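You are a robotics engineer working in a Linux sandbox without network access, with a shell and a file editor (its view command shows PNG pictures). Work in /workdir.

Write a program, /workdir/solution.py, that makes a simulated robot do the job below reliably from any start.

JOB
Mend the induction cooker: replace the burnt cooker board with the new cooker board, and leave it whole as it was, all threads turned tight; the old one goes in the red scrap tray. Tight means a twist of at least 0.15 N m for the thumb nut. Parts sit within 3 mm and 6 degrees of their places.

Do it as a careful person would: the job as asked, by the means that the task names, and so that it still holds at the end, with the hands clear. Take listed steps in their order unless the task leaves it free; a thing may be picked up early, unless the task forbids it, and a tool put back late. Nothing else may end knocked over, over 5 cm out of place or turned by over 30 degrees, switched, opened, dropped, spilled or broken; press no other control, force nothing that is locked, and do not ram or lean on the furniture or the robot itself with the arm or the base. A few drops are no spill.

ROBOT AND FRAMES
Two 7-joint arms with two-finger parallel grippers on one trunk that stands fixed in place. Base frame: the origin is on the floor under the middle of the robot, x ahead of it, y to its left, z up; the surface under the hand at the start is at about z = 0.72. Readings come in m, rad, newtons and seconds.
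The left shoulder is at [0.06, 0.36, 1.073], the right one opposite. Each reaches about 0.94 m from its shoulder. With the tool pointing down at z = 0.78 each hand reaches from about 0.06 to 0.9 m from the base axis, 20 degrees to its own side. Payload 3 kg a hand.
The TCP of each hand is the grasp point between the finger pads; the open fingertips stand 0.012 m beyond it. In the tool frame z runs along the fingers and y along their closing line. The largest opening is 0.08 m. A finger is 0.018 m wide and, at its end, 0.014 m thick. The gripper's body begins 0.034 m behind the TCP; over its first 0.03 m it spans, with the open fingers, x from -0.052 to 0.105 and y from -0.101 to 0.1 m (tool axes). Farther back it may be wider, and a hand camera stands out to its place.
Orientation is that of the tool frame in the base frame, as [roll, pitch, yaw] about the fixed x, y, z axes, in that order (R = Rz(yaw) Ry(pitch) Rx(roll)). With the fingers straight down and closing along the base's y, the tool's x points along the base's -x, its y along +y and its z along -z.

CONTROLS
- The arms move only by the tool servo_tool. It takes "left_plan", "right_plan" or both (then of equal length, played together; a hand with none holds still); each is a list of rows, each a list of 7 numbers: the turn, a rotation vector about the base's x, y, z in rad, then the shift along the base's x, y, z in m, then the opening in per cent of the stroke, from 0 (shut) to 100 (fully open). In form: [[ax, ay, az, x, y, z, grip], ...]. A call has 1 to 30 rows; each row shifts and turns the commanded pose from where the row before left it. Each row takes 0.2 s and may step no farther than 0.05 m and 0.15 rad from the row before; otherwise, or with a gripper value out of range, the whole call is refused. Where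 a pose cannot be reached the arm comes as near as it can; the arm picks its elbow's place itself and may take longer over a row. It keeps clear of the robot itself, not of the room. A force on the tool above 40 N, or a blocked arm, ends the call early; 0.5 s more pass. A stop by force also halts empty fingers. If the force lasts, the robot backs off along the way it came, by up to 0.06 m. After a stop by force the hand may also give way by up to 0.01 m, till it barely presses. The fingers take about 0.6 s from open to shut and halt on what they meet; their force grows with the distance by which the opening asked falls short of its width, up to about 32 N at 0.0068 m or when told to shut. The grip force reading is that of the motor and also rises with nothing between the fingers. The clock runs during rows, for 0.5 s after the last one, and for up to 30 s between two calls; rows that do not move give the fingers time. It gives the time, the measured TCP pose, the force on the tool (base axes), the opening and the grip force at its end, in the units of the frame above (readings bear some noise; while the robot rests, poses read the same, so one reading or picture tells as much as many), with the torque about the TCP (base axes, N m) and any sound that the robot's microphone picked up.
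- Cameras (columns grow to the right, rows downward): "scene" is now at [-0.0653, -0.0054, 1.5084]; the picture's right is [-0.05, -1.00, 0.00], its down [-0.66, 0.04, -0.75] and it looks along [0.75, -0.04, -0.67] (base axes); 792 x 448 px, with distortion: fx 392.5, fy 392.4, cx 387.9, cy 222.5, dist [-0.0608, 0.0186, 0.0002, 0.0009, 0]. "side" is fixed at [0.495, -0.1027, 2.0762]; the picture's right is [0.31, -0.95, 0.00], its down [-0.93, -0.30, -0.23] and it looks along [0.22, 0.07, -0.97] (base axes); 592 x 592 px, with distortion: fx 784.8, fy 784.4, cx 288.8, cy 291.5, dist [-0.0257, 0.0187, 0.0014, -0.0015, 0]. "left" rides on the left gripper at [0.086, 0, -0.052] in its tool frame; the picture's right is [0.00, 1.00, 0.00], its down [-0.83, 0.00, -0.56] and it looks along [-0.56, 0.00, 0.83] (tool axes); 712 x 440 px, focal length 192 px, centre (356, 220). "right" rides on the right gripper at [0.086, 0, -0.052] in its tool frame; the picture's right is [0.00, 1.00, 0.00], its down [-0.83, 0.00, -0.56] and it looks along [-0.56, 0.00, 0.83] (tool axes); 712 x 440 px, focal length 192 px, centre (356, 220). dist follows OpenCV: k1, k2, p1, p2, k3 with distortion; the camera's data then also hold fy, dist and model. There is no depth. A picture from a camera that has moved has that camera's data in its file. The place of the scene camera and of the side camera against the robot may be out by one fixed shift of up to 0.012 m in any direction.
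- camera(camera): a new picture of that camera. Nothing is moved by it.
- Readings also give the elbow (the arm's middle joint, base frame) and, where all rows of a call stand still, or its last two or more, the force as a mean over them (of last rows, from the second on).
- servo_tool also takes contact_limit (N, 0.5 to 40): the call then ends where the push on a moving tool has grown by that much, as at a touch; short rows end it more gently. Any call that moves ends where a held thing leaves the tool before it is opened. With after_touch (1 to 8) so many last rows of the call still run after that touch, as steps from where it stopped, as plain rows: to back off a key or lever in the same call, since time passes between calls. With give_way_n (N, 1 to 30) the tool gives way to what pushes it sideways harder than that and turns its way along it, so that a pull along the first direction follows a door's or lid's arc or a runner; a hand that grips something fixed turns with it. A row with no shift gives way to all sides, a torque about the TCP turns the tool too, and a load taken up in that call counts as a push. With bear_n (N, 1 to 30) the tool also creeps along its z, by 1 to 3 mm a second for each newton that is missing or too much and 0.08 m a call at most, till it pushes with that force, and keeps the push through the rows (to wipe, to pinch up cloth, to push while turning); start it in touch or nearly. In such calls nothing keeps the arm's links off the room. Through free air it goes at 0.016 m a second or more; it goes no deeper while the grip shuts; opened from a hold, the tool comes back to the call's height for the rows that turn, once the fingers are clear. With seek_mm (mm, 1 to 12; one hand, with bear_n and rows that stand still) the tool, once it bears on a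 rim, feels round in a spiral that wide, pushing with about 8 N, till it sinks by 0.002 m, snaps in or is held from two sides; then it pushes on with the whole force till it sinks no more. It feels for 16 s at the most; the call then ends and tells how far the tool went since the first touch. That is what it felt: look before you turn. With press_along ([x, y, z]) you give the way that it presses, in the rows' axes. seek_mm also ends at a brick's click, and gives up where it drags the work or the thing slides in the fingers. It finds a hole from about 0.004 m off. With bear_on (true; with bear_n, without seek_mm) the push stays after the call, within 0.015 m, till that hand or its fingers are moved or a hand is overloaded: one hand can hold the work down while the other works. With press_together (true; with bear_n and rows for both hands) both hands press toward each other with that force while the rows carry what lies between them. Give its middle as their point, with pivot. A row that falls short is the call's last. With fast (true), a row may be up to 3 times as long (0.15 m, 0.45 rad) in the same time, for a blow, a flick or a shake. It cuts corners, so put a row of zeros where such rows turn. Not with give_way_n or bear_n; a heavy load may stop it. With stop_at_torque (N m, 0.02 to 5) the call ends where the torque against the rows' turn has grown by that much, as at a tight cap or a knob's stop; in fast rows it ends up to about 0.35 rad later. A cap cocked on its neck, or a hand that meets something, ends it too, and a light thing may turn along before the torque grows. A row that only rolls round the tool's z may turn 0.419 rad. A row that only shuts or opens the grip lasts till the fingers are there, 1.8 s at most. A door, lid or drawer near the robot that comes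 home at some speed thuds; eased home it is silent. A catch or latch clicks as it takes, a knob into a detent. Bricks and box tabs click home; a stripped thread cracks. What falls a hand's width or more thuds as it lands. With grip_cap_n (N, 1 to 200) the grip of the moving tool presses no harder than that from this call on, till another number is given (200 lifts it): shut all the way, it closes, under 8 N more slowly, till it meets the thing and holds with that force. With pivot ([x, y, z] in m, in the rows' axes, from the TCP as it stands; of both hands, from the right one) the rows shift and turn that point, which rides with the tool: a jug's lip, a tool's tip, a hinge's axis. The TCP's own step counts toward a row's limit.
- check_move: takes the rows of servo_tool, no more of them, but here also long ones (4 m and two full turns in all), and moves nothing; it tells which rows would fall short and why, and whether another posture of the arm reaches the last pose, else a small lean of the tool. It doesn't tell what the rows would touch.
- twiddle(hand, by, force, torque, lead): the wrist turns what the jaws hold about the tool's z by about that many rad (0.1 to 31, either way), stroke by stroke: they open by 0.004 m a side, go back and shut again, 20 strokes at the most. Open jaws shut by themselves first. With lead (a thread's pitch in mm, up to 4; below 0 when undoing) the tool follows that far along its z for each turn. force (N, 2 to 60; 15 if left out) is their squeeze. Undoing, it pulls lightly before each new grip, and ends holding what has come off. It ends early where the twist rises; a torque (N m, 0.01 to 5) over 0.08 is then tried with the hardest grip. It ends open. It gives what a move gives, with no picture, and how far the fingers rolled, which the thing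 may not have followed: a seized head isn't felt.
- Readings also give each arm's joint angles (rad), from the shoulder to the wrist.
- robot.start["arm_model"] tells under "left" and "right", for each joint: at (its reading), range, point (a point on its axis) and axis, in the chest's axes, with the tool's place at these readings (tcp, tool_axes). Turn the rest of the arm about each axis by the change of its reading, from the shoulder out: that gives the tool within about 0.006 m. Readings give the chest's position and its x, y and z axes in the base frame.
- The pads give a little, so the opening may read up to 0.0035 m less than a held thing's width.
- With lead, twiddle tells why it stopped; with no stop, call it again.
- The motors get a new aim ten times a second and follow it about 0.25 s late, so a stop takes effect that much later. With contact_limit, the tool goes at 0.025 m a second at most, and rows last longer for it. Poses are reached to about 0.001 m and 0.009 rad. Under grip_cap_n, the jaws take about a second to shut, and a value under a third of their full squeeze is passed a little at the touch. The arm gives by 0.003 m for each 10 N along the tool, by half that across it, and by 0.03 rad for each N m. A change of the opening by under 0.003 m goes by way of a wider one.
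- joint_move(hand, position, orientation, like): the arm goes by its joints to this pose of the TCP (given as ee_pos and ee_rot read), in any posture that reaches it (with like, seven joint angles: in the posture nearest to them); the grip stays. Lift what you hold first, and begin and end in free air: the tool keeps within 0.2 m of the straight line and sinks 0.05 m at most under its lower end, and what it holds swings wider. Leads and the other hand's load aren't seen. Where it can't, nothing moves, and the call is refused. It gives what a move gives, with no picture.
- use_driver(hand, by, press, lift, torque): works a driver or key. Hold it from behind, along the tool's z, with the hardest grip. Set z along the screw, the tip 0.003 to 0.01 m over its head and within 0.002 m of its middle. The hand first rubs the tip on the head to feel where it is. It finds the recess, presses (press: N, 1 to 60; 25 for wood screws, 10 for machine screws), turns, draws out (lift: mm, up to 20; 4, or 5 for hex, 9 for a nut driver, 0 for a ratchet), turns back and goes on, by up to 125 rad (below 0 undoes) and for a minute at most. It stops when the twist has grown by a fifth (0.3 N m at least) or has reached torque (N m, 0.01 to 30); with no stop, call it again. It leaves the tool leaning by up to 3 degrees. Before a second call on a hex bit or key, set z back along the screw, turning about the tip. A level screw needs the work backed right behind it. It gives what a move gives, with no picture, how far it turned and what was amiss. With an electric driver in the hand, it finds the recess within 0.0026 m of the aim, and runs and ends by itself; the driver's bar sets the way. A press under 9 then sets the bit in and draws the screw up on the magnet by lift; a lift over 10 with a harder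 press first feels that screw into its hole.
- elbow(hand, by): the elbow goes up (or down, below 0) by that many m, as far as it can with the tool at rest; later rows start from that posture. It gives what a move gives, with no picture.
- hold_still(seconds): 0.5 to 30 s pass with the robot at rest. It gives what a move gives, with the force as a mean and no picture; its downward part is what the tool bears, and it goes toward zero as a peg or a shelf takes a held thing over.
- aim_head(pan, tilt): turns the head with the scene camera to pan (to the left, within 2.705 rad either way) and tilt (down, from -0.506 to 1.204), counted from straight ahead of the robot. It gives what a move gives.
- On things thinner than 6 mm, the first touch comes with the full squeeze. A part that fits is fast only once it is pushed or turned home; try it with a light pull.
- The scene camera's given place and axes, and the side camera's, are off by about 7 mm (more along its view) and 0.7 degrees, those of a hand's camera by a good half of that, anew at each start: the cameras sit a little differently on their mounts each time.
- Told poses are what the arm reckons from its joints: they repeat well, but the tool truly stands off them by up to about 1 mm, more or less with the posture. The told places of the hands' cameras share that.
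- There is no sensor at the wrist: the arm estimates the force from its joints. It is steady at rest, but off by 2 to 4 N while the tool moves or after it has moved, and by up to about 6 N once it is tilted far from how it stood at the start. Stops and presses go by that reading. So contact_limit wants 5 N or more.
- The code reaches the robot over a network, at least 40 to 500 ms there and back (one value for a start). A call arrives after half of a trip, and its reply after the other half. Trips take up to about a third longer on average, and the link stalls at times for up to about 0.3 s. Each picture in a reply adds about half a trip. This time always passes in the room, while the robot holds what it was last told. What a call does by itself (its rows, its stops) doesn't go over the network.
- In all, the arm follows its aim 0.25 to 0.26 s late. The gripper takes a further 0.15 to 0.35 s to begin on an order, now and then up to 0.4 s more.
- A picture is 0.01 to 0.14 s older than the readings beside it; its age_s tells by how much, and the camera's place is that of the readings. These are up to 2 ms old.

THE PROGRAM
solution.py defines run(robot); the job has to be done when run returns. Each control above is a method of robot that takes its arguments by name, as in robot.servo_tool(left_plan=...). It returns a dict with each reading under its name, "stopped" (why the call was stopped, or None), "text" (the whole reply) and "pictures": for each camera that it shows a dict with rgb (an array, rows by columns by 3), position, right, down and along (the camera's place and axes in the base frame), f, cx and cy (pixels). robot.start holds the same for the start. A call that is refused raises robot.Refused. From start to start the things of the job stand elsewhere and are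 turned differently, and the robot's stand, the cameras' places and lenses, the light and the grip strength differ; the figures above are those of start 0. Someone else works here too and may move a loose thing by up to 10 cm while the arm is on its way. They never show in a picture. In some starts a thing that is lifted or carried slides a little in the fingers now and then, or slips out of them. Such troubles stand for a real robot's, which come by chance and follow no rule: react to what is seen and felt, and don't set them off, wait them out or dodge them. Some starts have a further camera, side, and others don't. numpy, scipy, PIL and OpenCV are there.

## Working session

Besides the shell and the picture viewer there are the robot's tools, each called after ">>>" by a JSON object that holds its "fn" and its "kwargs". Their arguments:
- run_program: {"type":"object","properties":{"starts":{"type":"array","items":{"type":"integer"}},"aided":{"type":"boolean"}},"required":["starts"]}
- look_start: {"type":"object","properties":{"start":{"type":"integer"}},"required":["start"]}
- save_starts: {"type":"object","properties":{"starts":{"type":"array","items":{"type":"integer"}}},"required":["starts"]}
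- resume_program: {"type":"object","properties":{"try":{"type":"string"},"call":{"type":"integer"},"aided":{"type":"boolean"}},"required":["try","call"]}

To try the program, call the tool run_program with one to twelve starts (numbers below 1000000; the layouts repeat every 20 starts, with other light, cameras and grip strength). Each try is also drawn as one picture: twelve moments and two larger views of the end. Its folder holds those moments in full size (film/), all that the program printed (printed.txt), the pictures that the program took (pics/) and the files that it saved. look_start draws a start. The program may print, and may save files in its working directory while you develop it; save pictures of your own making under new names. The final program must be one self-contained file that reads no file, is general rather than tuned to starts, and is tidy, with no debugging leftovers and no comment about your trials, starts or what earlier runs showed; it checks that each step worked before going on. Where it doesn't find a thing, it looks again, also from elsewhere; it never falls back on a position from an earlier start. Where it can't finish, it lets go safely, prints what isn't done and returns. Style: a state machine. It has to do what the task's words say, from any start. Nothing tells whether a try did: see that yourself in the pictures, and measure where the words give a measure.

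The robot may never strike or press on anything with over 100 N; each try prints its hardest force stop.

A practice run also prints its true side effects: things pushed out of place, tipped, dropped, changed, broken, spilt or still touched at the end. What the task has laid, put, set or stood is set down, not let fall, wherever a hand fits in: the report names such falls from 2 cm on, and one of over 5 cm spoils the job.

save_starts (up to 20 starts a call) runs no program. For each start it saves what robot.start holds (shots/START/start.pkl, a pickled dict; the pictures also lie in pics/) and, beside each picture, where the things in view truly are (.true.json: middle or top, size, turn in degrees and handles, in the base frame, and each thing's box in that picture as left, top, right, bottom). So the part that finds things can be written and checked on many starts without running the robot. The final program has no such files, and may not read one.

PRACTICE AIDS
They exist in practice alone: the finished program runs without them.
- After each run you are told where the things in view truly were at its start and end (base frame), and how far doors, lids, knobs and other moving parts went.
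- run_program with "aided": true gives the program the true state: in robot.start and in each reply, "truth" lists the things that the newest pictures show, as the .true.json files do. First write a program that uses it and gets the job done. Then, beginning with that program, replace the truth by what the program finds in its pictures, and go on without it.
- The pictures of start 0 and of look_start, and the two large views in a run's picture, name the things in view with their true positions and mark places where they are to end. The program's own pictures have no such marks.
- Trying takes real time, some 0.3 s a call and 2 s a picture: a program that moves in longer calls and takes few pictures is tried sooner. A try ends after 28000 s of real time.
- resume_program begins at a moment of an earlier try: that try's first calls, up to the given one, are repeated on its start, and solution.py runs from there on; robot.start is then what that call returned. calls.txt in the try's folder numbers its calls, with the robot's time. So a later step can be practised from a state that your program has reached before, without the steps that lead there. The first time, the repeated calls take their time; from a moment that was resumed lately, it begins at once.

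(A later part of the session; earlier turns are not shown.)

```bash
cd /workdir && ls && wc -l src/*.py && cat dev/mk.sh && cat dev/drops.py
```

```text
__pycache__
dev
pics
runs
shots
solution.py
src
start0
   92 src/a_geometry.py
  103 src/b_shape.py
  131 src/c_parts.py
  175 src/d_vision.py
  339 src/e_part.py
  197 src/f_arm.py
  659 src/g_job.py
 1696 total
#!/bin/bash
cd /workdir; cat src/*.py > dev/clean.py
if [ "$1" = clean ]; then cp dev/clean.py solution.py; else cat dev/clean.py dev/dbg.py $1 > solution.py; fi
python -m py_compile solution.py && wc -l solution.py

def _drops(j):
    import random
    rng=random.Random(int(abs(j.arms[0].robot.start['right_ee_pos'][0])*1e5)+_SEED); done=set(); bring=j.bring
    def f(arm,goal):
        part=arm.load
        if part.name in done or len(done)>=4 or rng.random()>_P.get(part.name,0.2): return bring(arm,goal)
        done.add(part.name); play=arm.play
        def p(rows,**k):
            arm.play=play
            n=rng.randrange(0,max(1,len(rows)-2)); _print('DROP',part.name,n,len(rows),'#%d'%_L['n']); _log('!!! DROP',part.name,n,len(rows))
            r=arm.robot.servo_tool(**{arm.name+'_plan':np.array((rows[:n]+[r[:6]+[min(100,(arm.load_width+0.012)/0.08*100)] for r in rows[n:n+2]])[-30:]).tolist()})
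            arm.read(r); arm.aim=arm.measured; arm.opening=arm.width; arm.give_up_load(Status.LOST)
            raise Setback('practice drop')
        arm.play=p
        try: return bring(arm,goal)
        finally: arm.play=play
    j.bring=f
_SEED=1; _P={'coil':0.45,'burnt board':0.5,'new board':0.45}
_HOOKS.append(_drops)
```

```bash
cd /workdir && cat src/e_part.py
```

```text
# ------------------------------------------------------------------- parts

TABLE = 0.72
TABLE_TOP = np.insert(GRID[::4, ::4].reshape(-1, 2), 2, TABLE, axis=1)
LIKELY, SURE = 0.5, 0.72  # shares of a part's visible edges that are found
ANY_WAY = (10 * MM, 10 * MM, 10 * MM, 0.1, 0.1, 0.1)  # how far a pose may be off
ON_TABLE = (10 * MM, 10 * MM, 0.5 * MM, 0.002, 0.002, 0.1)
ALONG_AXIS = (0.2 * MM, 0.2 * MM, 5 * MM, 0, 0, 0)
NEAR = 0.22  # from the hand; farther off, things are easily mistaken


def is_copper(r, g, b):
    return (r > 1.5 * g) & (g > 1.15 * b)


def is_green(r, g, b):
    return (g > 1.25 * r) & (g > 1.25 * b)


def is_red(r, g, b):
    return (r > 1.65 * g) & (b > 0.87 * g)


def is_brown(r, g, b):
    return (r > 0.95 * g) & (r < 1.8 * g) & (g > 1.4 * b)


def is_brass(r, g, b):
    return is_brown(r, g, b) & (r < 1.55 * g)


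class Status(Enum):
    LOST = "has to be looked for"
    BURIED = "cannot be got at till more is taken out of the cooker"
    STRAY = "lies where it is in the way"
    LOOSE = "lies apart"
    HELD = "is in a hand"
    MOUNTED = "is in its seat"
    TIGHT = "is screwed down"
    SCRAPPED = "lies in the tray"


class Part:
    """A thing of the job: how it looks, how it is gripped and where it was last seen."""

    spread, likely = ANY_WAY, LIKELY
    heights = (5 * MM, 35 * MM)  # above the table, at which it is looked for
    look_alikes = (math.pi,)  # turns after which it looks much the same
    give = 3 * MM  # by which the grip may turn out narrower than planned

    def __init__(self, parts, name, shape, has_colour, seat=None):
        self.parts, self.name, self.shape, self.has_colour, self.seat = parts, name, shape, has_colour, seat
        self.status, self.pose, self.in_hand, self.hunch = Status.LOST, None, None, None
        parts.append(self)

    @property
    def place(self):
        return self.pose[:3, 3]

    @property
    def is_mounted(self):
        return self.status in (Status.MOUNTED, Status.TIGHT)

    @property
    def is_known(self):
        return self.status not in (Status.LOST, Status.BURIED)

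    @property
    def neighbours(self):
        return [part for part in self.parts if part is not self and part.is_known]

    @property
    def others(self):
        return [(part.shape, part.pose) for part in self.neighbours]

    def underside(self, pose):
        return carry(pose, self.shape.edges[:, :3])[:, 2].min()

    def footprint(self, pose, margin=0.0):
        """Which points of GRID are under the part, or within the margin of it."""
        cells = (carry(pose, self.shape.edges[:, :3])[:, :2] - GRID[0, 0]) / CELL
        outline, mask = cv2.convexHull(np.int32(cells[:, ::-1])), np.zeros(GRID.shape[:2], np.uint8)
        cv2.fillConvexPoly(mask, outline, 1)
        return cv2.polylines(mask, [outline], True, 1, 1 + 2 * round(margin / CELL)) > 0

    def is_in_range(self, point, view):
        """Only a first, rough sight of a part may be from afar."""
        return self.pose is None or gap(point, view.tool[:3, 3]) < NEAR + self.radius / 4

    def may_be(self, pose, views):
        """False out of range, seen edge-on, down in the table, or where a part of its kind is known to be."""
        eye = carry(inverse(pose), views[-1].pose[:3, 3])
        unlikely = eye[2] < 0.35 * np.linalg.norm(eye) or self.underside(pose) < TABLE - 12 * MM
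        taken = any(type(part) is type(self) and np.linalg.norm(part.place - pose[:3, 3]) < self.radius
                    for part in self.neighbours)
        return self.pose is None or self.is_in_range(pose[:3, 3], views[-1]) and not unlikely and not taken

    def covered(self, pose):
        """The share of the part's edges that would be in the table, or in or under another part."""
        points = carry(pose, self.shape.edges[:, :3])
        inside = points[:, 2] < TABLE - 2 * MM
        for shape, other in self.others:
            inside |= shape.hides(carry(inverse(other), points), UP)
        return inside.mean()

    def best_fit(self, views, guesses, spread=None, best=(None, 0.0)):
        """The pose, refined from one of the guesses, with the greatest share of edges; and that share."""
        fits = [refine(views, self.shape, guess, spread or self.spread, self.others) for guess in guesses]
        return max([best] + [fit for fit in fits if self.may_be(fit[0], views)], key=lambda fit: fit[1])

    def accept(self, fit, least=LIKELY):
        if fit[1] > least:
            self.pose = fit[0]
        return fit[1] > least

    def guesses_near(self, views, pose):
        poses = [nudged(pose, (0, 0, dz * self.spread[2], 0, 0, yaw))
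                 for dz in (-0.6, 0, 0.6) for yaw in (-0.1, -0.05, 0, 0.05, 0.1)]
        return search(views, self.shape, poses, square(12 * MM, 1.5 * MM), 1.5 * MM, self.others)[:2]

    def track(self, view):
        """Takes the pose from a picture, near the last one; tells whether the part was recognised."""
        fit = self.best_fit([view], [self.pose] + [level(*self.place, heading(self.pose))] * (0.02 < tilt(self.pose) < 0.2))
        if fit[1] < SURE:
            fit = self.best_fit([view], self.guesses_near([view], self.pose), best=fit)
        return self.accept(fit, self.likely)

    def fit_in_hand(self, view):
        """It may have slid down in the fingers."""
        pose = view.tool @ self.in_hand
        fit = self.best_fit([view], [pose] + [level(*pose[:3, 3], heading(pose))] * (0.02 < tilt(pose) < 0.2))
        for drop in (0, 12 * MM):
            if fit[1] < SURE:
                fit = self.best_fit([view], self.guesses_near([view], raised(pose, -drop)), best=fit)
        return fit

    def level_poses(self, view):
        """Rough poses: around the last place, then at patches of the part's colour."""
        areas = [] if self.pose is None else [((*self.place[:2], TABLE + self.heights[0]), 0.11)]
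        for z in np.add(TABLE, self.heights):
            patches = [patch for patch in view.patches(self.has_colour, z + 12 * MM) if self.is_in_range(patch, view)]
            areas += [((*patch, z), 0.048) for patch in patches[:4]]
        for point, radius in areas:
            poses = [level(*point, yaw) for yaw in np.radians(range(-180, 180, 8))]
            yield from search([view], self.shape, poses, square(radius, 6 * MM), 6 * MM, self.others)[:2]

    def tilted_poses(self, views, pose):
        """Rough poses for a part that has come to rest on the edge of something."""
        leans = [(x, y) for x, y, _ in square(0.6, 0.15) if math.hypot(x, y) < 0.62]
        poses = [frame(rotation((*lean, 0)), (*pose[:2, 3], TABLE)) @ level(0, 0, 0, heading(pose) + yaw)
                 for lean in leans for yaw in (-0.12, 0, 0.12)]
        shifts = np.vstack([square(24 * MM, 4 * MM) + UP * z * MM for z in range(5, 55, 8)])
        return search(views, self.shape, poses, shifts, 4 * MM, self.others)[:4]

    def find(self, views, least):
        """Looks for the part all over the pictures; tells whether it was recognised."""
        may_lean = self.spread is ANY_WAY
        fits = [self.best_fit(views, [self.hunch] * (len(views) > 1 and self.hunch is not None))]

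        def try_out(rough_poses):
            for rough in rough_poses:
                fits.append(self.best_fit(views, [rough] + self.guesses_near(views, rough)))
                fits.sort(key=lambda fit: -fit[1])
                if fits[0][1] > SURE:
                    break

        try_out(self.level_poses(views[-1]))
        tried = []
        while may_lean and len(views) > 1 and len(tried) < 3 and fits[0][1] < SURE - 0.1 * len(tried):
            fresh = [pose for pose in [fit[0] for fit in fits] + [self.pose]
                     if pose is not None and all(gap(pose[:3, 3], place) > 12 * MM for place in tried)]
            if not fresh:
                break
            tried.append(fresh[0][:3, 3])
            try_out(self.tilted_poses(views, fresh[0]))
        best, before = fits[0], 0.0
        while best[1] > before + 0.02:
            pose, before = best
            variants = [pose @ turned(UP * yaw) for yaw in self.look_alikes]
            if may_lean:
                variants += [pose @ turned(lean) for lean in square(0.1, 0.1)]
                variants += [level(*shift) @ pose for shift in 4 * MM * np.vstack([np.eye(3), -np.eye(3)])]
            best = self.best_fit(views, variants, best=best)
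        self.hunch = best[0]
        return self.accept(best, least)

    def fits_seat(self, error):
        """Whether a pose, given in the frame of the seat, is that of a mounted part."""
        return np.linalg.norm(error[:3, 3]) < 2.5 * MM and np.linalg.norm(rotation_vector(error[:3, :3])) < 0.035

    def holds(self):
        """The poses of the tool, in the part's frame, with which the part can be put in its seat."""
        return [pose_of((0, 0, self.grip_height, turn, 0, 0)) for turn in self.grip_turns]

    def makeshift_holds(self):
        """Tool poses and widths that serve only to lay the part down anew."""
        return []

    def obstacles(self, place):
        """Points on the table and on the other things that a hand at the place might meet."""
        points = np.vstack([TABLE_TOP] + [carry(pose, shape.tops) for shape, pose in self.others])
        return points[np.linalg.norm(points[:, :2] - place[:2], axis=1) < 0.16]

    def lying(self):
        """How the held part can be laid on a level plane through the origin."""
        return np.eye(4)


class Cooker(Part):
    radius, spread, heights = 0.18, ON_TABLE, (0.0,)
    look_alikes = (math.pi / 2, math.pi, -math.pi / 2)


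class WholeCooker(Cooker):
    """As it appears to a camera whose mount is not yet known."""

    spread, heights = ANY_WAY, (-7 * MM, 7 * MM)


class Tray(Part):
    radius, spread, heights = 0.125, ON_TABLE, (0.0,)


class Coil(Part):
    radius, width, grip_height = 0.11, 25.5 * MM, 21.5 * MM
    grip_turns = (0.0, math.pi / 2, -math.pi / 2, math.pi)
    look_alikes = np.radians(range(60, 360, 60))
    entry = 17 * MM


class Board(Part):
    radius, width, grip_height = 0.085, 40 * MM, 20 * MM
    grip_turns = (math.pi / 2, -math.pi / 2)
    entry = 14 * MM

    def may_be(self, pose, views):
        """The two boards are told apart by their colour."""
        green = max(view.share_of(is_green, carry(pose, square(45 * MM, 9 * MM))) for view in views) > 0.1
        return green == (self.has_colour is is_green) and super().may_be(pose, views) and self.covered(raised(pose, 10 * MM)) < 0.4

    def makeshift_holds(self):
        """By any two sides of the heat sink, with the tool more upright than the board."""
        for share in (1, 0.5, 0):
            for turn, width in zip((*self.grip_turns, 0, math.pi), (self.width, self.width, 51 * MM, 51 * MM)):
                aim = aim_of(self.pose @ pose_of((0, 0, self.grip_height + 3 * MM, turn, 0, 0)), 0)
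                tool = pose_of(np.r_[aim[:4], share * aim[4:]])
                if abs(tool[:3, 1] @ self.pose[:3, 2]) < 0.15:
                    yield tool, width


class Nut(Part):
    radius, width, grip_height = 0.011, 21 * MM, 16.5 * MM
    grip_turns = np.radians(range(0, 360, 15))
    middle, give = UP * 10 * MM, 12 * MM
    pitches = np.radians([-24, 45])  # of the tool, with which the hand stays off the table

    @property
    def spread(self):
        lean = 0.05 if tilt(self.pose) > 0.01 else 0
        return 10 * MM, 10 * MM, 0.5 * MM, lean, lean, lean

    @property
    def likely(self):
        """On its side, it shows fewer of its edges."""
        return LIKELY - 0.1 * (tilt(self.pose) > 0.5)

    def may_be(self, pose, views):
        """False where it does not look like brass, or would be inside something else."""
        brass = [view.share_of(is_brass, carry(pose, self.middle + square(6 * MM, 3 * MM))) > 0.25 for view in views]
        return (len(views) == 1 or sum(brass) > 1) and self.is_in_range(pose[:3, 3], views[-1]) and self.covered(pose) < 0.2

    def guesses_near(self, views, pose):
        return search(views, self.shape, [pose], square(12 * MM, MM), MM, self.others)

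    def fit_in_hand(self, view):
        """The fingers centre it between them; it can only slide down."""
        pose = view.tool @ level(0, -carry(self.in_hand, UP * 7.3 * MM)[1], 0) @ self.in_hand
        return self.best_fit([view], [raised(pose, -drop * MM) for drop in (0, 3, 6)], ALONG_AXIS)

    def brass_lumps(self, views):
        """Points that several views show in brass, the nearest to the last place first."""
        heights = TABLE + np.arange(7, 65, 6) * MM
        both = [np.float32(sum(view.cells(is_brass, z) for view in views) > 1) for z in heights]
        lumps = np.array([cv2.GaussianBlur(cells, (0, 0), 2.5) - 0.5 * cv2.GaussianBlur(cells, (0, 0), 7) for cells in both])
        peaks = np.argwhere((lumps > 0.2) & (lumps == ndimage.maximum_filter(lumps, (3, 11, 11))))
        points = [np.r_[GRID[row, column], heights[layer]] for layer, row, column in peaks]
        return sorted((p for p in points if self.is_in_range(p, views[-1])), key=lambda p: gap(p, self.place))[:16]

    def is_doubtful(self, pose, views):
        """Whether something yellow on another part would account for what the pictures show there."""
        points = carry(pose, self.middle + square(6 * MM, 6 * MM))
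        shares = [max((shape.yellow.hides(carry(inverse(other), 2 * points - eye), carry(inverse(other), eye)).mean()
                       for shape, other in self.others if shape.yellow), default=0)
                  for eye in (view.pose[:3, 3] for view in views)]
        return sum(share < 0.5 for share in shares) < 2

    def find(self, views, least):
        """It may lie any way up, and it is too small to be placed from one picture."""
        attitudes = [rotation(UP * yaw) @ rotation((0, angle, 0)) for angle in np.radians([0, 25, 52, 90, 125, 155, 180])
                     for yaw in np.linspace(0, math.tau, 1 + int(15 * math.sin(angle)), endpoint=False)]
        shifts = np.vstack([square(8 * MM, 2 * MM) + UP * dz * MM for dz in (-6, -3, 0, 3, 6)])
        best = None, 0.0
        for point in self.brass_lumps(views):
            poses = [frame(axes, point - axes @ self.middle) for axes in attitudes]
            fit = self.best_fit(views, search(views, self.shape, poses, shifts, 1.5 * MM, self.others)[:5], ANY_WAY)
            if fit[1] > best[1] and (fit[1] > SURE + 0.06 or not self.is_doubtful(fit[0], views)):
                best = fit
            if best[1] > SURE:
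                break
        if best[1] > LIKELY and tilt(best[0]) < 0.15:
            best = self.best_fit(views, [level(*best[0][:3, 3])], (*ANY_WAY[:3], 0, 0, 0))
        return self.accept(best, least + 0.05)

    def fits_seat(self, error):
        return math.hypot(*error[:2, 3]) < 3 * MM and -2 * MM < error[2, 3] < 9 * MM and tilt(error) < 0.2

    def makeshift_holds(self):
        """By the rim, so that pitching the tool will right it; failing that, from any side."""
        axis, middle = self.pose[:3, 2], carry(self.pose, self.middle)
        yaw, flat = math.atan2(-axis[1], -axis[0]), abs(axis[2]) > 0.9
        turns = sorted(self.grip_turns, key=lambda turn: abs(math.sin(2 * turn)) + 0.1 * abs(math.sin(turn)))
        ways = [(turn, max(self.pitches[0], -tilt(self.pose))) for turn in (turns if flat else (0,))]
        for turn, pitch in ways + [(turn, 0) for turn in turns]:
            tool = pose_of((*middle, yaw + turn, 0, 0)) @ turned((0, pitch, 0))
            across = carry(inverse(tool) @ self.pose, self.shape.edges[:, :3])[:, 1]
            for aside in (0, -3, 3, -6, 6):
                for back in (6.5, 9, 12) if flat else (6.5, 9):
                    yield tool @ level(aside * MM, (across.min() + across.max()) / 2, -back * MM), np.ptp(across) - MM

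    def lying(self):
        """As nearly upright as the hand can lay it, and leaning, if at all, toward -x."""
        x, _, z = self.in_hand[:3, 2]
        pitch = np.clip(math.atan2(x, -z) * math.hypot(x, z), *self.pitches)
        pose = frame(FINGERS_DOWN @ rotation((0, pitch, 0)) @ self.in_hand[:3, :3], (0, 0, 0))
        if tilt(pose) < 0.03:
            return np.eye(4)
        return level(0, 0, -self.underside(pose), -math.atan2(-pose[1, 2], -pose[0, 2])) @ pose
```

```bash
cd /workdir && cat src/g_job.py | head -380
```

```text
# --------------------------------------------------------------- workplace

SWEEP = ((0.76, 0.28), (0.76, -0.28), (0.72, 0.0), (0.6, 0.3), (0.6, -0.3), (0.72, 0.4), (0.72, -0.4))
TABLE_SPAN = (-0.46, 0.6)  # to the right and the left of the cooker, where parts may be laid


class Workplace:
    """What is known of the things on the table, and how to look for them."""

    def __init__(self, robot):
        self.arms = Arm(robot, "right"), Arm(robot, "left")
        self.parts = []
        self.cooker = Cooker(self.parts, "cooker", cooker_shape(), is_copper)
        self.tray = Tray(self.parts, "tray", tray_shape(), is_red)
        self.board = Board(self.parts, "new board", board_shape(GREEN), is_green, BOARD_SEAT)
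        self.burnt = Board(self.parts, "burnt board", board_shape(BROWN), is_brown, BOARD_SEAT)
        self.coil = Coil(self.parts, "coil", coil_shape(), is_copper, COIL_SEAT)
        self.nuts = [Nut(self.parts, f"{which} thumb nut", nut_shape(), is_brass, seat)
                     for which, seat in zip(("right", "front", "left"), NUT_SEATS)]

    def engage(self, arm):
        for other in self.arms:
            if other is not arm:
                other.park()
        return arm

    def arm_for(self, *points):
        """The arm that is nearer to the points, with the other one out of the way."""
        return self.engage(min(self.arms, key=lambda arm: max(gap(p, arm.shoulder) for p in points) + 0.03 * arm.side))

    def seat(self, part):
        return self.cooker.pose @ level(*part.seat)

    def is_over_cooker(self, part, margin=0.0):
        return np.all(np.abs(carry(inverse(self.cooker.pose), part.place)[:2]) < COOKER_HALF + margin)

    def is_over_tray(self, part):
        points = carry(inverse(self.tray.pose) @ part.pose, part.shape.tops)
        return np.all(np.abs(points[:, :2]) < TRAY_ROOM, axis=1).any()

    def move_cooker(self, pose):
        """Notes a new pose of the cooker; all that is in it goes along."""
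        pose = level(*pose[:3, 3], heading(pose))
        for part in self.parts[2:]:
            if part.pose is not None and part.status is not Status.HELD and self.is_over_cooker(part):
                part.pose = pose @ inverse(self.cooker.pose) @ part.pose
        self.cooker.pose = pose

    def sees(self, part, views, anywhere=False):
        """Takes the pose of a part from the pictures, if they show it."""
        before = part.pose
        seen = part.is_known and part.track(views[-1])
        seen = seen or anywhere and part.find(views, LIKELY if len(views) > 1 else SURE)
        if seen and part is self.cooker:
            part.pose, after = before, part.pose
            self.move_cooker(after)
        return seen

    def check_cooker(self, view):
        if not self.sees(self.cooker, [view]):
            self.cooker.status = Status.LOST
            raise Setback("the cooker is not where it was")

    def status_by_place(self, part):
        if part.seat is None:
            return Status.LOOSE
        if part.fits_seat(inverse(self.seat(part)) @ part.pose):
            return Status.MOUNTED
        if part is self.burnt and gap(part.place, self.tray.place) < 0.04 and part.place[2] < TABLE + 9 * MM:
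            return Status.SCRAPPED
        return Status.STRAY if self.is_over_cooker(part, 0.7 * part.radius) or self.is_over_tray(part) else Status.LOOSE

    def out_of_reach(self, part, why):
        """The setback for a part that cannot be had. With a nut, what is still in the cooker may be to blame."""
        inside = part in self.nuts and (part.status is Status.LOST or self.is_over_cooker(part, 0.03))
        buried = inside and (self.is_over_cooker(self.coil) or self.is_over_cooker(self.burnt))
        part.status = Status.BURIED if buried else Status.LOST
        return Setback(f"the {part.name} {why}")

    def locate(self, arm, part):
        """Looks for a part at its last place and then all over the table, each time from three sides."""
        places = [(np.array([x, y * arm.side]), TRAVEL_Z + 0.05) for x, y in SWEEP]
        if part.pose is not None:
            places = [(part.place, TRAVEL_Z)] + sorted(places, key=lambda place: gap(place[0], part.place))
        for point, z in places:
            viewer = arm if arm.load or arm.reaches(point, 0.1) and point[1] * arm.side > -0.25 else self.arm_for(point)
            views = []
            for twist in (0.0, 1.6, -1.2):
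                views.append(self.engage(viewer).look_from(point, z, twist))
                if self.sees(part, views, anywhere=True):
                    if part.seat is not None and self.is_over_cooker(part):
                        self.sees(self.cooker, views)
                    part.status = self.status_by_place(part)
                    self.engage(arm)
                    return
                part.status = Status.LOST
        raise self.out_of_reach(part, "is not to be seen")

    def first_sight(self):
        """Finds the cooker as a whole, before the cameras' mounts are known."""
        whole = WholeCooker([], "cooker", whole_shape(), is_copper)
        for point in sorted(SWEEP, key=lambda point: abs(point[1])):
            for twist in (0.0, 1.6):
                if whole.find([self.arm_for(point).look_from(np.array(point), TRAVEL_Z + 0.07, twist)], LIKELY + 0.1):
                    return whole
        raise Setback("the cooker is not to be seen")

    def calibrate(self, arm, whole):
        """Finds how the hand camera sits on its mount, and where the cooker is, from views all round it."""
        views = [self.engage(arm).look_from(whole.place + (-0.03, aside * arm.side, 0), TRAVEL_Z, twist)
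                 for aside, twist in ((0.11, 0.0), (0, -1.2), (0, 0.0), (0, 1.2), (0, 2.4))]
        rough = level(*whole.place[:2], TABLE, heading(whole.pose))
        system, offsets = [np.eye(5) * 0.1], [np.zeros(5)]
        for view in views:  # a shifted camera sees the cooker wander as the wrist turns
            if whole.track(view) or whole.find([view], LIKELY):
                system.append(np.hstack([-view.told[:3, :3], np.eye(3, 2)]))
                offsets.append(whole.place - rough[:3, 3])
        shifts = np.linalg.lstsq(np.vstack(system), np.concatenate(offsets), rcond=None)[0]
        mount, rough = level(*shifts[:3]) @ arm.mount, level(*shifts[3:], 0) @ rough

        def place(values):
            return [(view, view.told @ nudged(mount, values[:6]), whole.shape, nudged(rough, values[6:]), ()) for view in views]

        spread = [4 * MM] * 3 + [0.005] * 3 + [10 * MM, 10 * MM, 0, 0, 0, 0.05]
        values, counts = adjust(place, spread, (12, 10, 8, 6, 4, 3, 2, 2, 1.5))
        if np.sum(counts[:, 1] < LIKELY * counts[:, 0]) > 1:
            raise Setback(f"the views of the {arm.name} camera do not agree")
        arm.mount, whole.pose = nudged(mount, values[:6]), nudged(rough, values[6:])

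    def free_spot(self, arm, part, avoid=()):
        """The nearest bare place beside the cooker that has room for the part, or as nearly so as there is."""
        room = max(part.radius + 8 * MM, 0.04)
        for other in part.neighbours:
            arm.bare &= ~other.footprint(other.pose)
        lack = np.maximum(room - CELL * cv2.distanceTransform(np.uint8(arm.bare), cv2.DIST_L2, 5), 0)
        usable = (lack < 0.3 * room) & (np.linalg.norm(GRID - arm.shoulder, axis=2) < REACH - 0.03)
        x, y, _ = np.moveaxis(carry(inverse(self.cooker.pose), np.insert(GRID, 2, TABLE, axis=2)), 2, 0)
        usable &= (y * arm.side > COOKER_HALF[1] + max(room, 0.09)) & (y > TABLE_SPAN[0]) & (y < TABLE_SPAN[1])
        for point in avoid:
            usable &= np.linalg.norm(GRID - point[:2], axis=2) > 0.04
        if not usable.any():
            raise Setback(f"there is no room to lay the {part.name} down")
        return GRID[usable][(np.abs(y) + 2 * np.abs(x + 0.03) + 30 * lack)[usable].argmin()]


# ---------------------------------------------------------------- handling

CARRY_Z = TABLE + 65 * MM  # underside of a carried part, clear of all on the cooker
JAW_ROOM = 14 * MM
WIDEST = 60 * MM  # opening with which the fingers fit between a board's capacitors
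PITCH = 1 * MM
ADVANCE = PITCH * STROKE / math.tau
TIGHT = 0.24  # N m, with a margin over the 0.15 asked for


class Handling(Workplace):
    """Picking up, laying down, inserting and screwing, each checked by sight or by feel."""

    def grip_for(self, arm, part, goal=None):
        """A tool pose, width and opening to pick a part with, and to put it at the goal, if one is given."""
        def strain(hold):
            return max(1.0, *(arm.strain(pose @ hold) for pose in (part.pose, goal) if pose is not None))

        grips = [(part.pose @ hold, part.width) for hold in sorted(part.holds(), key=strain)
                 if strain(hold) < EASY_TWIST and tilt(part.pose) < 0.65]
        if goal is None:
            grips += [(tool, width) for tool, width in part.makeshift_holds() if arm.strain(tool) < EASY_TWIST]
        elif not arm.reaches(part.place, 15 * MM):
            return None
        obstacles = part.obstacles(part.place)
        for room in (JAW_ROOM, JAW_ROOM / 2):
            for tool, width in grips:
                tool, opening = pose_of(arm.aim_for(tool)), min(width + room, WIDEST)
                if not hand_meets(obstacles, tool, width, opening):
                    return tool, width, opening
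        return None

    def pick(self, arm, part, grip):
        """Takes a part that was just seen, after a last look from right above it."""
        if grip is None:
            raise self.out_of_reach(part, "lies where the fingers cannot get at it")
        tool, width, opening = grip
        hold = inverse(part.pose) @ tool
        height = max(26 * MM, TABLE + 76 * MM - tool[2, 3] if part.status is Status.STRAY else 0.0)
        arm.travel(arm.aim_for(tool @ level(0, 0, -height)), opening=opening)
        view = arm.look()
        if not self.sees(part, [view]):
            part.status = Status.LOST
            raise Setback(f"the {part.name} is not where it was")
        above, grasp = (arm.steered(view, part.pose @ hold @ level(0, 0, z)) for z in (4 * MM - height, 0))
        arm.play(arm.rows(above))
        arm.descend(grasp)
        arm.set_jaws(0)
        if not max(width - part.give, 11 * MM) < arm.width < width + 3 * MM:
            part.status = Status.LOST
            raise Setback(f"the fingers missed the {part.name}")
        self.lift(arm, part)

    def lift(self, arm, part):
        """Lifts the gripped part a little and returns a picture of it. A nut may come to light beneath it."""
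        arm.take(part)
        for nut in self.nuts:
            if nut.status is Status.BURIED and part not in self.nuts:
                nut.status = Status.LOST
        depth = part.in_hand[2, 3]
        arm.rise(15 * MM, pace=2 * MM)
        view = self.check_hold(arm)
        if part.in_hand[2, 3] > depth + 9 * MM:
            arm.touch_down(8 * MM)
            self.release(arm, Status.LOST)
            raise Setback(f"the {part.name} has slid to the fingertips")
        return view

    def check_hold(self, arm, strictly=False):
        """Measures how the held part lies in the fingers; returns the picture."""
        part, view = arm.load, arm.look()
        if not arm.is_holding:
            raise Setback(f"the {part.name} has slipped out of the fingers")
        if part.accept(part.fit_in_hand(view), LIKELY if strictly else LIKELY - 0.08):
            part.in_hand = inverse(view.tool) @ part.pose
        elif strictly:
            raise Setback(f"the {part.name} does not lie in the fingers as it should")
        return view

    def bring(self, arm, goal):
        """Carries the held part to above the goal."""
        part = arm.load
        above = arm.aim_for(raised(goal, CARRY_Z - part.underside(goal)) @ inverse(part.in_hand))
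        arm.travel(above, max(above[2], arm.aim[2] + CARRY_Z - part.underside(part.pose)), pace=0.025)

    def rest_height(self, arm, goal):
        """Lowers the held part till it touches; tells how far above the goal it is then."""
        arm.touch_down(arm.load.place[2] - goal[2, 3] + 5 * MM)
        return arm.load.place[2] - goal[2, 3]

    def release(self, arm, status):
        opening = arm.load_width + JAW_ROOM
        arm.give_up_load(status)
        arm.set_jaws(opening)
        arm.rise(30 * MM, pace=6 * MM)

    def set_down(self, arm, goal):
        """Puts the held part on a flat place and looks how it lies there."""
        part = arm.load
        self.bring(arm, goal)
        self.check_hold(arm)
        aim = arm.aim_for(raised(goal, 6 * MM) @ inverse(part.in_hand))
        sag = part.radius * tilt(inverse(goal) @ pose_of(aim) @ part.in_hand)
        aim[2] += sag
        arm.play(arm.rows(np.r_[aim[:2], arm.aim[2], aim[3:]]))
        arm.descend(aim)
        if self.rest_height(arm, goal) > 5 * MM + sag:
            self.check_hold(arm)
        if part.place[2] > goal[2, 3] + 5 * MM + sag:
            raise Setback(f"something is in the way of the {part.name}")
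        self.release(arm, Status.LOOSE if tilt(goal) < 0.1 else Status.LOST)
        part.pose = level(*part.place[:2], goal[2, 3], heading(part.pose))
        self.locate(arm, part)

    def lay_down(self, arm, avoid=()):
        """Lays the held part on a free spot, turned so that it can be picked for its seat."""
        part = arm.load
        spot = self.free_spot(arm, part, avoid)
        obstacles = part.obstacles(spot)
        wanted = min(part.holds(), key=lambda hold: max(1.0, arm.strain(self.seat(part) @ hold)))

        def trouble(yaw):
            place = level(*spot, TABLE, yaw)
            tool = place @ part.lying() @ inverse(part.in_hand)
            cramped = float(hand_meets(obstacles, raised(tool, 2 * MM), arm.load_width, arm.load_width + JAW_ROOM))
            cramped += min(1.0, np.sum(part.footprint(place, 4 * MM) & ~arm.bare) / 60)
            return max(1.0, arm.strain(tool), arm.strain(place @ wanted)) + 0.05 * abs(yaw) + cramped

        self.set_down(arm, level(*spot, TABLE, min(np.radians(range(-180, 180, 15)), key=trouble)) @ part.lying())

    def lay_aside(self, arm, part):
        arm.look_over_table()
        if part.place[2] < TABLE + 3 * MM:
            arm.bare |= part.footprint(part.pose, 25 * MM)
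        self.free_spot(arm, part)
        self.locate(arm, part)
        self.pick(arm, part, self.grip_for(arm, part))
        self.lay_down(arm)

    def drag(self, arm, nut):
        """Draws a nut into the open, with the shut fingertips pressed on it."""
        obstacles, middle = nut.obstacles(nut.place), carry(nut.pose, nut.middle)
        middle[2] = carry(nut.pose, nut.shape.edges[:, :3])[:, 2].max() + 12 * MM
        walls = obstacles[obstacles[:, 2] > nut.underside(nut.pose) + 3 * MM]
        way = max(square(15 * MM, 5 * MM), key=lambda way: min((gap(wall, middle + way) for wall in walls), default=0))
        aims = [arm.aim_for(pose_of((*middle + shift, arm.easy_yaw(middle) + yaw, 0, 0)))
                for shift in sorted(square(8 * MM, 2 * MM), key=np.linalg.norm) for yaw in np.radians(range(-90, 90, 15))]
        for aim in aims:
            if not any(hand_meets(obstacles, level(*share * way) @ pose_of(aim), 0, 0) for share in (0, 0.5, 1)):
                nut.status = Status.LOST
                arm.travel(aim + np.r_[UP * 25 * MM, 0, 0, 0], opening=0)
                arm.touch_down(30 * MM)
                arm.play(arm.rows(arm.aim + np.r_[way, 0, 0, 0], pace=2 * MM), bear_n=6)
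                arm.aim = arm.measured
                arm.rise(30 * MM, pace=6 * MM)
                return self.locate(arm, nut)
        raise self.out_of_reach(nut, "lies where the fingers cannot get at it")

    def fetch(self, part):
        """Picks a part for its seat and returns the arm. One that lies badly is only laid down anew."""
        arm = self.arm_for(part.place, self.seat(part)[:3, 3])
        self.locate(arm, self.cooker)
        self.locate(arm, part)
        grip = self.grip_for(arm, part, self.seat(part))
        if grip is None:
            return self.lay_aside(arm, part)
        self.pick(arm, part, grip)
        return arm

    def line_up(self, arm, height):
        """Steers the held part, by sight, to a height straight above its seat."""
        part = arm.load
        rim = part.radius * np.array([(1, 0, 0), (0, 1, 0), (-1, 0, 0), (0, -1, 0)])
        for step in range(6):
            view = self.check_hold(arm, strictly=True)
            self.check_cooker(view)
            target = raised(self.seat(part), height)
            if part in self.nuts:
                target = level(*target[:3, 3], heading(part.pose))
            miss = carry(target, rim) - carry(part.pose, rim)
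            if np.linalg.norm(miss[:, :2], axis=1).max() < (0.35 + 0.1 * step) * MM and np.abs(miss).max() < 1.5 * MM:
                return
            aim = arm.steered(view, target @ inverse(part.in_hand))
            if arm.aim[2] - aim[2] > 3 * MM:
                arm.play(arm.rows(np.r_[aim[:2], arm.aim[2], aim[3:]], pace=0.01))
            arm.descend(aim)

    def insert(self, arm, entry):
        """Lowers the held part onto its pins or studs, whose tips are just under `entry`."""
        part = arm.load
        self.bring(arm, self.seat(part))
        for _ in range(5):
            self.line_up(arm, entry)
            height = self.rest_height(arm, self.seat(part))
            if height < 2 * MM:
                self.release(arm, Status.STRAY)
                return self.locate(arm, part)
            arm.rise(entry - height, pace=2 * MM)
        raise Setback(f"the {part.name} does not go into its seat")

    def slide_cooker(self, arm, distance):
        """Moves the cooker along its own length by the front wall."""
        grasp = arm.aim_for(self.cooker.pose @ pose_of((*FRONT_WALL[:2], 35.5 * MM, -arm.side * math.pi / 2, 0, 0)))
        arm.travel(grasp + np.r_[UP * 20 * MM, 0, 0, 0], opening=18 * MM)
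        arm.descend(grasp)
        arm.set_jaws(0)
        if not 1 * MM < arm.width < 6 * MM:
            raise Setback("the fingers missed the cooker's wall")
        along, lift = np.r_[self.cooker.pose[:3, 0], 0, 0, 0], np.r_[UP * 3 * MM, 0, 0, 0]
        start, overshoot = arm.pose[:3, 3], math.copysign(2 * MM, distance)
        with suppress(Setback):  # the caller measures how far it went
            arm.play(arm.rows(grasp + lift, pace=MM) + arm.rows(grasp + lift + (distance + overshoot) * along, pace=4 * MM)
                     + arm.rows(grasp + distance * along, pace=MM), contact_limit=25)
        self.move_cooker(level(*(arm.pose[:3, 3] - start)[:2], 0) @ self.cooker.pose)
        arm.set_jaws(18 * MM)
        arm.rise(20 * MM, pace=5 * MM)

    def centre_on(self, arm, nut, height=0.0):
        """Looks at a nut on its stud, centres the open jaws on it and tells how far it is undone."""
        view = arm.look()
        self.check_cooker(view)
        seat = self.seat(nut)
        nut.pose = raised(seat, np.clip(nut.place[2] - seat[2, 3], 0, 7 * MM))
        nut.accept(nut.best_fit([view], [nut.pose, seat, raised(seat, 3 * MM), raised(seat, 6 * MM)], ALONG_AXIS))
        grasp = np.r_[nut.place + UP * (nut.grip_height + height), arm.aim[3], 0, 0]
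        arm.descend(np.r_[arm.steered(view, pose_of(grasp))[:3], grasp[3:]])
        return nut.place[2] - seat[2, 3]

    def approach_nut(self, arm, nut, yaw):
        """Brings the open jaws around a nut on its stud; tells how far it is undone."""
        self.locate(arm, self.cooker)
        arm.travel(np.r_[nut.place + UP * (nut.grip_height + 18 * MM), yaw, 0, 0], opening=nut.width + 9 * MM)
        self.centre_on(arm, nut, 18 * MM)
```

```bash
cd /workdir && cat src/g_job.py | tail -n +381
```

```text
        arm.descend(arm.changed(-18 * MM))
        return self.centre_on(arm, nut)

    def stroke(self, arm, nut, advance, yaw, **limits):
        """Grips a nut and turns it to the yaw along its thread; tells whether it resisted."""
        resisted = arm.play(arm.rows(opening=0) + arm.rows(arm.changed(advance, yaw), turn=0.3 if limits else 0.41), **limits)
        nut.pose = raised(nut.pose, advance)
        if arm.width < 0.6 * nut.width:
            nut.status = Status.LOST
            raise Setback(f"the {nut.name} is not on its stud")
        return resisted

    def lifts_off(self, arm, nut):
        """Lifts the gripped nut if it is off its thread: it gives, and the cooker is seen to stay behind."""
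        aim, cooker = arm.aim, self.cooker.pose
        if not arm.comes_free():
            return False
        nut.pose = level(*arm.pose[:3, 3] - UP * nut.grip_height, aim[3])
        if self.cooker.best_fit([self.lift(arm, nut)], [cooker])[1] > LIKELY:
            return True
        arm.play(arm.rows(aim, pace=MM))
        arm.give_up_load(Status.MOUNTED)
        return False

    def screw_off(self, arm, nut):
        start, end = arm.stroke_yaws(nut.place)
        undone = self.approach_nut(arm, nut, start)
        nut.status = Status.MOUNTED
        for count in range(0 if undone > 5 * MM else 1, 20):  # one that may be off already is first only tried
            advance, yaw = (ADVANCE, end) if count else (0.0, start)
            self.stroke(arm, nut, advance, yaw)
            undone += advance
            if undone > 4.4 * MM and self.lifts_off(arm, nut):
                return
            arm.regrip(start)
            if count % 3 == 0:
                undone = self.centre_on(arm, nut)
        raise Setback(f"the {nut.name} does not come off")

    def start_thread(self, arm, nut):
        """Sets the held nut on its stud and turns it till the thread has taken."""
        place = self.seat(nut)[:3, 3]
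        end, start = arm.stroke_yaws(place)
        self.bring(arm, level(*place, start + heading(nut.pose) - arm.measured[3]))
        for _ in range(4):
            self.line_up(arm, 11 * MM)
            self.rest_height(arm, self.seat(nut))
            arm.play(arm.rows(arm.changed(-ADVANCE, end), turn=0.3), stop_at_torque=0.3)
            if not arm.comes_free():
                self.release(arm, Status.MOUNTED)
                nut.pose = raised(self.seat(nut), 5.5 * MM)
                return
            arm.play(arm.rows(arm.changed(3 * MM)) + arm.rows(arm.changed(0.0, start), turn=0.3))
        raise Setback(f"the {nut.name} does not take on its thread")

    def screw_down(self, arm, nut):
        """Turns a nut till it is felt to be tight, if it can be; tells how far it is undone then."""
        end, start = arm.stroke_yaws(nut.place)
        undone, resisted, tried = self.approach_nut(arm, nut, start), False, False
        lowest = self.seat(nut)[2, 3] + nut.grip_height
        for count in range(1, 19):
            if count % 3 == 0 or resisted or undone < 0.5 * MM:
                undone = self.centre_on(arm, nut)
            z = arm.measured[2]
            if undone < (0.8 * MM if resisted or tried else 0.25 * MM):
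                tried = True
                if arm.felt_twist() > TIGHT:
                    nut.status = Status.TIGHT
                    break
            resisted = self.stroke(arm, nut, -ADVANCE, end, stop_at_torque=0.25)
            undone -= ADVANCE
            arm.regrip(start, max(z - ADVANCE, lowest) - arm.measured[2])
        arm.set_jaws(nut.width + JAW_ROOM)
        arm.rise(30 * MM, pace=6 * MM)
        return undone

    def let_go(self, arm):
        """Leaves a hand empty and clear: what it still holds is laid down."""
        tried = []
        while arm.load:
            arm.play(arm.rows())
            if not arm.is_holding or self.status_by_place(arm.load) is Status.MOUNTED:
                arm.give_up_load(Status.LOST)
            elif len(tried) < 3:
                tried.append(arm.load.place)
                with suppress(Setback):
                    self.lay_down(arm, tried)
            else:
                self.rest_height(arm, level(0, 0, TABLE))
                self.release(arm, Status.LOST)
        if arm.aim[2] < TRAVEL_Z - MM:
            arm.set_jaws(max(arm.opening, arm.width + 8 * MM))
            arm.rise(TRAVEL_Z - arm.aim[2], pace=0.01)


# --------------------------------------------------------------------- job

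VISITS = 10  # to one state for one part
MOST_DRAWN = 0.13  # with which the cooker still stands safely on the table


class State(Enum):
    SURVEY = "survey the {}"
    FIND = "find the {}"
    DRAW_NEAR = "draw the {} within reach"
    RETRIEVE = "lay the fallen {} aside"
    UNSCREW = "unscrew the {}"
    LIFT_OUT = "lift out the {}"
    SCRAP = "put the {} in the tray"
    SEAT = "put the {} in its seat"
    SCREW_ON = "set the {} on its thread"
    TIGHTEN = "turn the {} tight"
    PUT_BACK = "slide the {} back to its place"


class Job(Handling):
    """The state machine. After each state, the next is the first step that is still open."""

    def __init__(self, robot):
        super().__init__(robot)
        self.troubles = Setback, robot.Refused, ValueError, cv2.error  # the last two from a fit that fails
        self.visits = Counter()
        self.drawn = 0.0  # how far the robot has pulled the cooker from its place

    def too_far(self):
        """How far the cooker has to come, and may, for both arms to reach the board's seat."""
        x, y, _ = self.seat(self.board)[:3, 3]
        limits = [arm.shoulder[0] + math.sqrt(max(0.0, (REACH - 6 * MM) ** 2 - (y - arm.shoulder[1]) ** 2)) for arm in self.arms]
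        return min(x - min(limits), MOST_DRAWN - self.drawn)

    def open_steps(self):
        """The states that are still to go through, each with its part, in their order."""
        def having(parts, *statuses):
            return [part for part in parts if part.status in statuses]

        surveyed = self.cooker.pose is not None
        to_open = not self.board.is_mounted or having(self.nuts, Status.BURIED)
        to_tighten = [nut for nut in self.nuts[::-1] if to_open or nut.status is not Status.TIGHT]
        steps = [(State.FIND, part) for part in having(self.parts, Status.LOST)] if surveyed else [(State.SURVEY, self.cooker)]
        if surveyed and not self.visits[State.PUT_BACK, self.cooker] and to_tighten and self.too_far() > 8 * MM:
            steps.append((State.DRAW_NEAR, self.cooker))
        steps += [(State.RETRIEVE, nut) for nut in having(self.nuts, Status.STRAY)]
        if to_open:
            steps += [(State.UNSCREW, nut) for nut in self.nuts if nut.is_mounted]
            steps += [(State.LIFT_OUT, coil) for coil in having([self.coil], Status.MOUNTED, Status.STRAY)]
        if self.burnt.status is not Status.SCRAPPED:
            steps.append((State.SCRAP, self.burnt))
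        if not self.board.is_mounted:
            steps.append((State.SEAT, self.board))
        if to_open or not self.coil.is_mounted:
            steps.append((State.SEAT, self.coil))
        for nut in to_tighten:
            steps += [(State.SCREW_ON, nut)] * (not nut.is_mounted) + [(State.TIGHTEN, nut)]
        if abs(self.drawn) > 6 * MM:
            steps.append((State.PUT_BACK, self.cooker))
        return steps

    def next_step(self):
        """A nut that does not get tight is passed over. Any other dead end leaves only the tidying up."""
        blocked = False
        for state, part in self.open_steps():
            if self.visits[state, part] >= VISITS:
                blocked |= state is not State.TIGHTEN
            elif not blocked or state is State.PUT_BACK:
                return state, part
        return None

    def survey(self, cooker):
        for arm in self.arms:
            arm.park()
        whole = self.first_sight()
        for arm in self.arms:
            self.calibrate(arm, whole)
            arm.look_over_table()
        cooker.pose, cooker.status = whole.pose, Status.LOOSE
        for part in (self.burnt, self.coil, *self.nuts):
            part.pose, part.status = self.seat(part), Status.MOUNTED

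    def find(self, part):
        if part.pose is None:
            self.locate(self.arms[1], part)
        self.locate(self.arm_for(part.place), part)

    def slide(self, distance):
        """Slides the cooker by distance(), as seen afresh, and notes how far it really went."""
        arm = self.arm_for(self.cooker.place)
        self.locate(arm, self.cooker)
        before = self.cooker.pose
        self.slide_cooker(arm, distance())
        self.locate(arm, self.cooker)
        self.drawn -= carry(inverse(before), self.cooker.place)[0]

    def draw_near(self, _):
        self.slide(lambda: -self.too_far())

    def retrieve(self, nut):
        """Picks the nut if there is room to, else drags it; every third time, the other way round."""
        arm = self.arm_for(nut.place)
        has_room, swap = self.grip_for(arm, nut) is not None, self.visits[State.RETRIEVE, nut] % 3 == 0
        (self.drag if has_room == swap else self.lay_aside)(arm, nut)

    def unscrew(self, nut):
        arm = self.arm_for(nut.place)
        arm.look_over_table()
        self.free_spot(arm, nut)
        self.screw_off(arm, nut)
        self.lay_down(arm)

    def lift_out(self, coil):
        arms = sorted(self.arms, key=lambda arm: gap(self.tray.place, arm.shoulder))
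        self.lay_aside(self.engage(arms[self.visits[State.LIFT_OUT, coil] // 4 % 2]), coil)

    def in_tray(self, arm):
        """The pose for the burnt board: along the tray, in its middle or a little nearer."""
        middle = self.tray.place[:2]
        nearer = arm.within_reach(middle) - middle
        nearer *= min(1.0, 15 * MM / (np.linalg.norm(nearer) + 1e-9))
        goals = [level(*(middle + nearer), TABLE + 4 * MM, heading(self.tray.pose) + turn) for turn in (0, math.pi)]
        return min(goals, key=lambda goal: arm.strain(goal @ inverse(arm.load.in_hand)))

    def scrap(self, burnt):
        arm = self.arm_for(self.tray.place)
        self.locate(arm, self.tray)
        self.locate(arm, burnt)
        self.pick(arm, burnt, self.grip_for(arm, burnt))
        self.bring(arm, self.in_tray(arm))
        if not self.sees(self.tray, [self.check_hold(arm)]):
            self.locate(arm, self.tray)
        self.set_down(arm, self.in_tray(arm))
        self.locate(arm, self.tray)
        burnt.status = self.status_by_place(burnt)

    def seat_part(self, part):
        arm = self.fetch(part)
        if arm:
            self.insert(arm, part.entry)

    def screw_on(self, nut):
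        arm = self.fetch(nut)
        if arm:
            self.start_thread(arm, nut)

    def tighten(self, nut):
        undone = self.screw_down(self.arm_for(nut.place), nut)
        if nut.status is not Status.TIGHT:
            if undone > 1.0 * MM:
                self.unscrew(nut)
            raise Setback(f"the {nut.name} does not get tight")

    def put_back(self, _):
        self.slide(lambda: self.drawn)

    def clear_hands(self):
        for arm in self.arms * 3:
            with suppress(*self.troubles):
                self.let_go(arm)

    def run(self):
        actions = {State.SURVEY: self.survey, State.FIND: self.find, State.DRAW_NEAR: self.draw_near,
                   State.RETRIEVE: self.retrieve, State.UNSCREW: self.unscrew, State.LIFT_OUT: self.lift_out,
                   State.SCRAP: self.scrap, State.SEAT: self.seat_part, State.SCREW_ON: self.screw_on,
                   State.TIGHTEN: self.tighten, State.PUT_BACK: self.put_back}
        for state, part in iter(self.next_step, None):
            self.visits[state, part] += 1
            try:
                actions[state](part)
            except self.troubles as trouble:
                print(f"While trying to {state.value.format(part.name)}: {trouble}")
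                self.clear_hands()
        self.clear_hands()
        for arm in self.arms:
            with suppress(*self.troubles):
                arm.park()
        undone = [state.value.format(part.name) for state, part in self.open_steps()]
        print("Not done: " + "; ".join(undone) if undone else "The cooker is mended.")


def run(robot):
    Job(robot).run()
```

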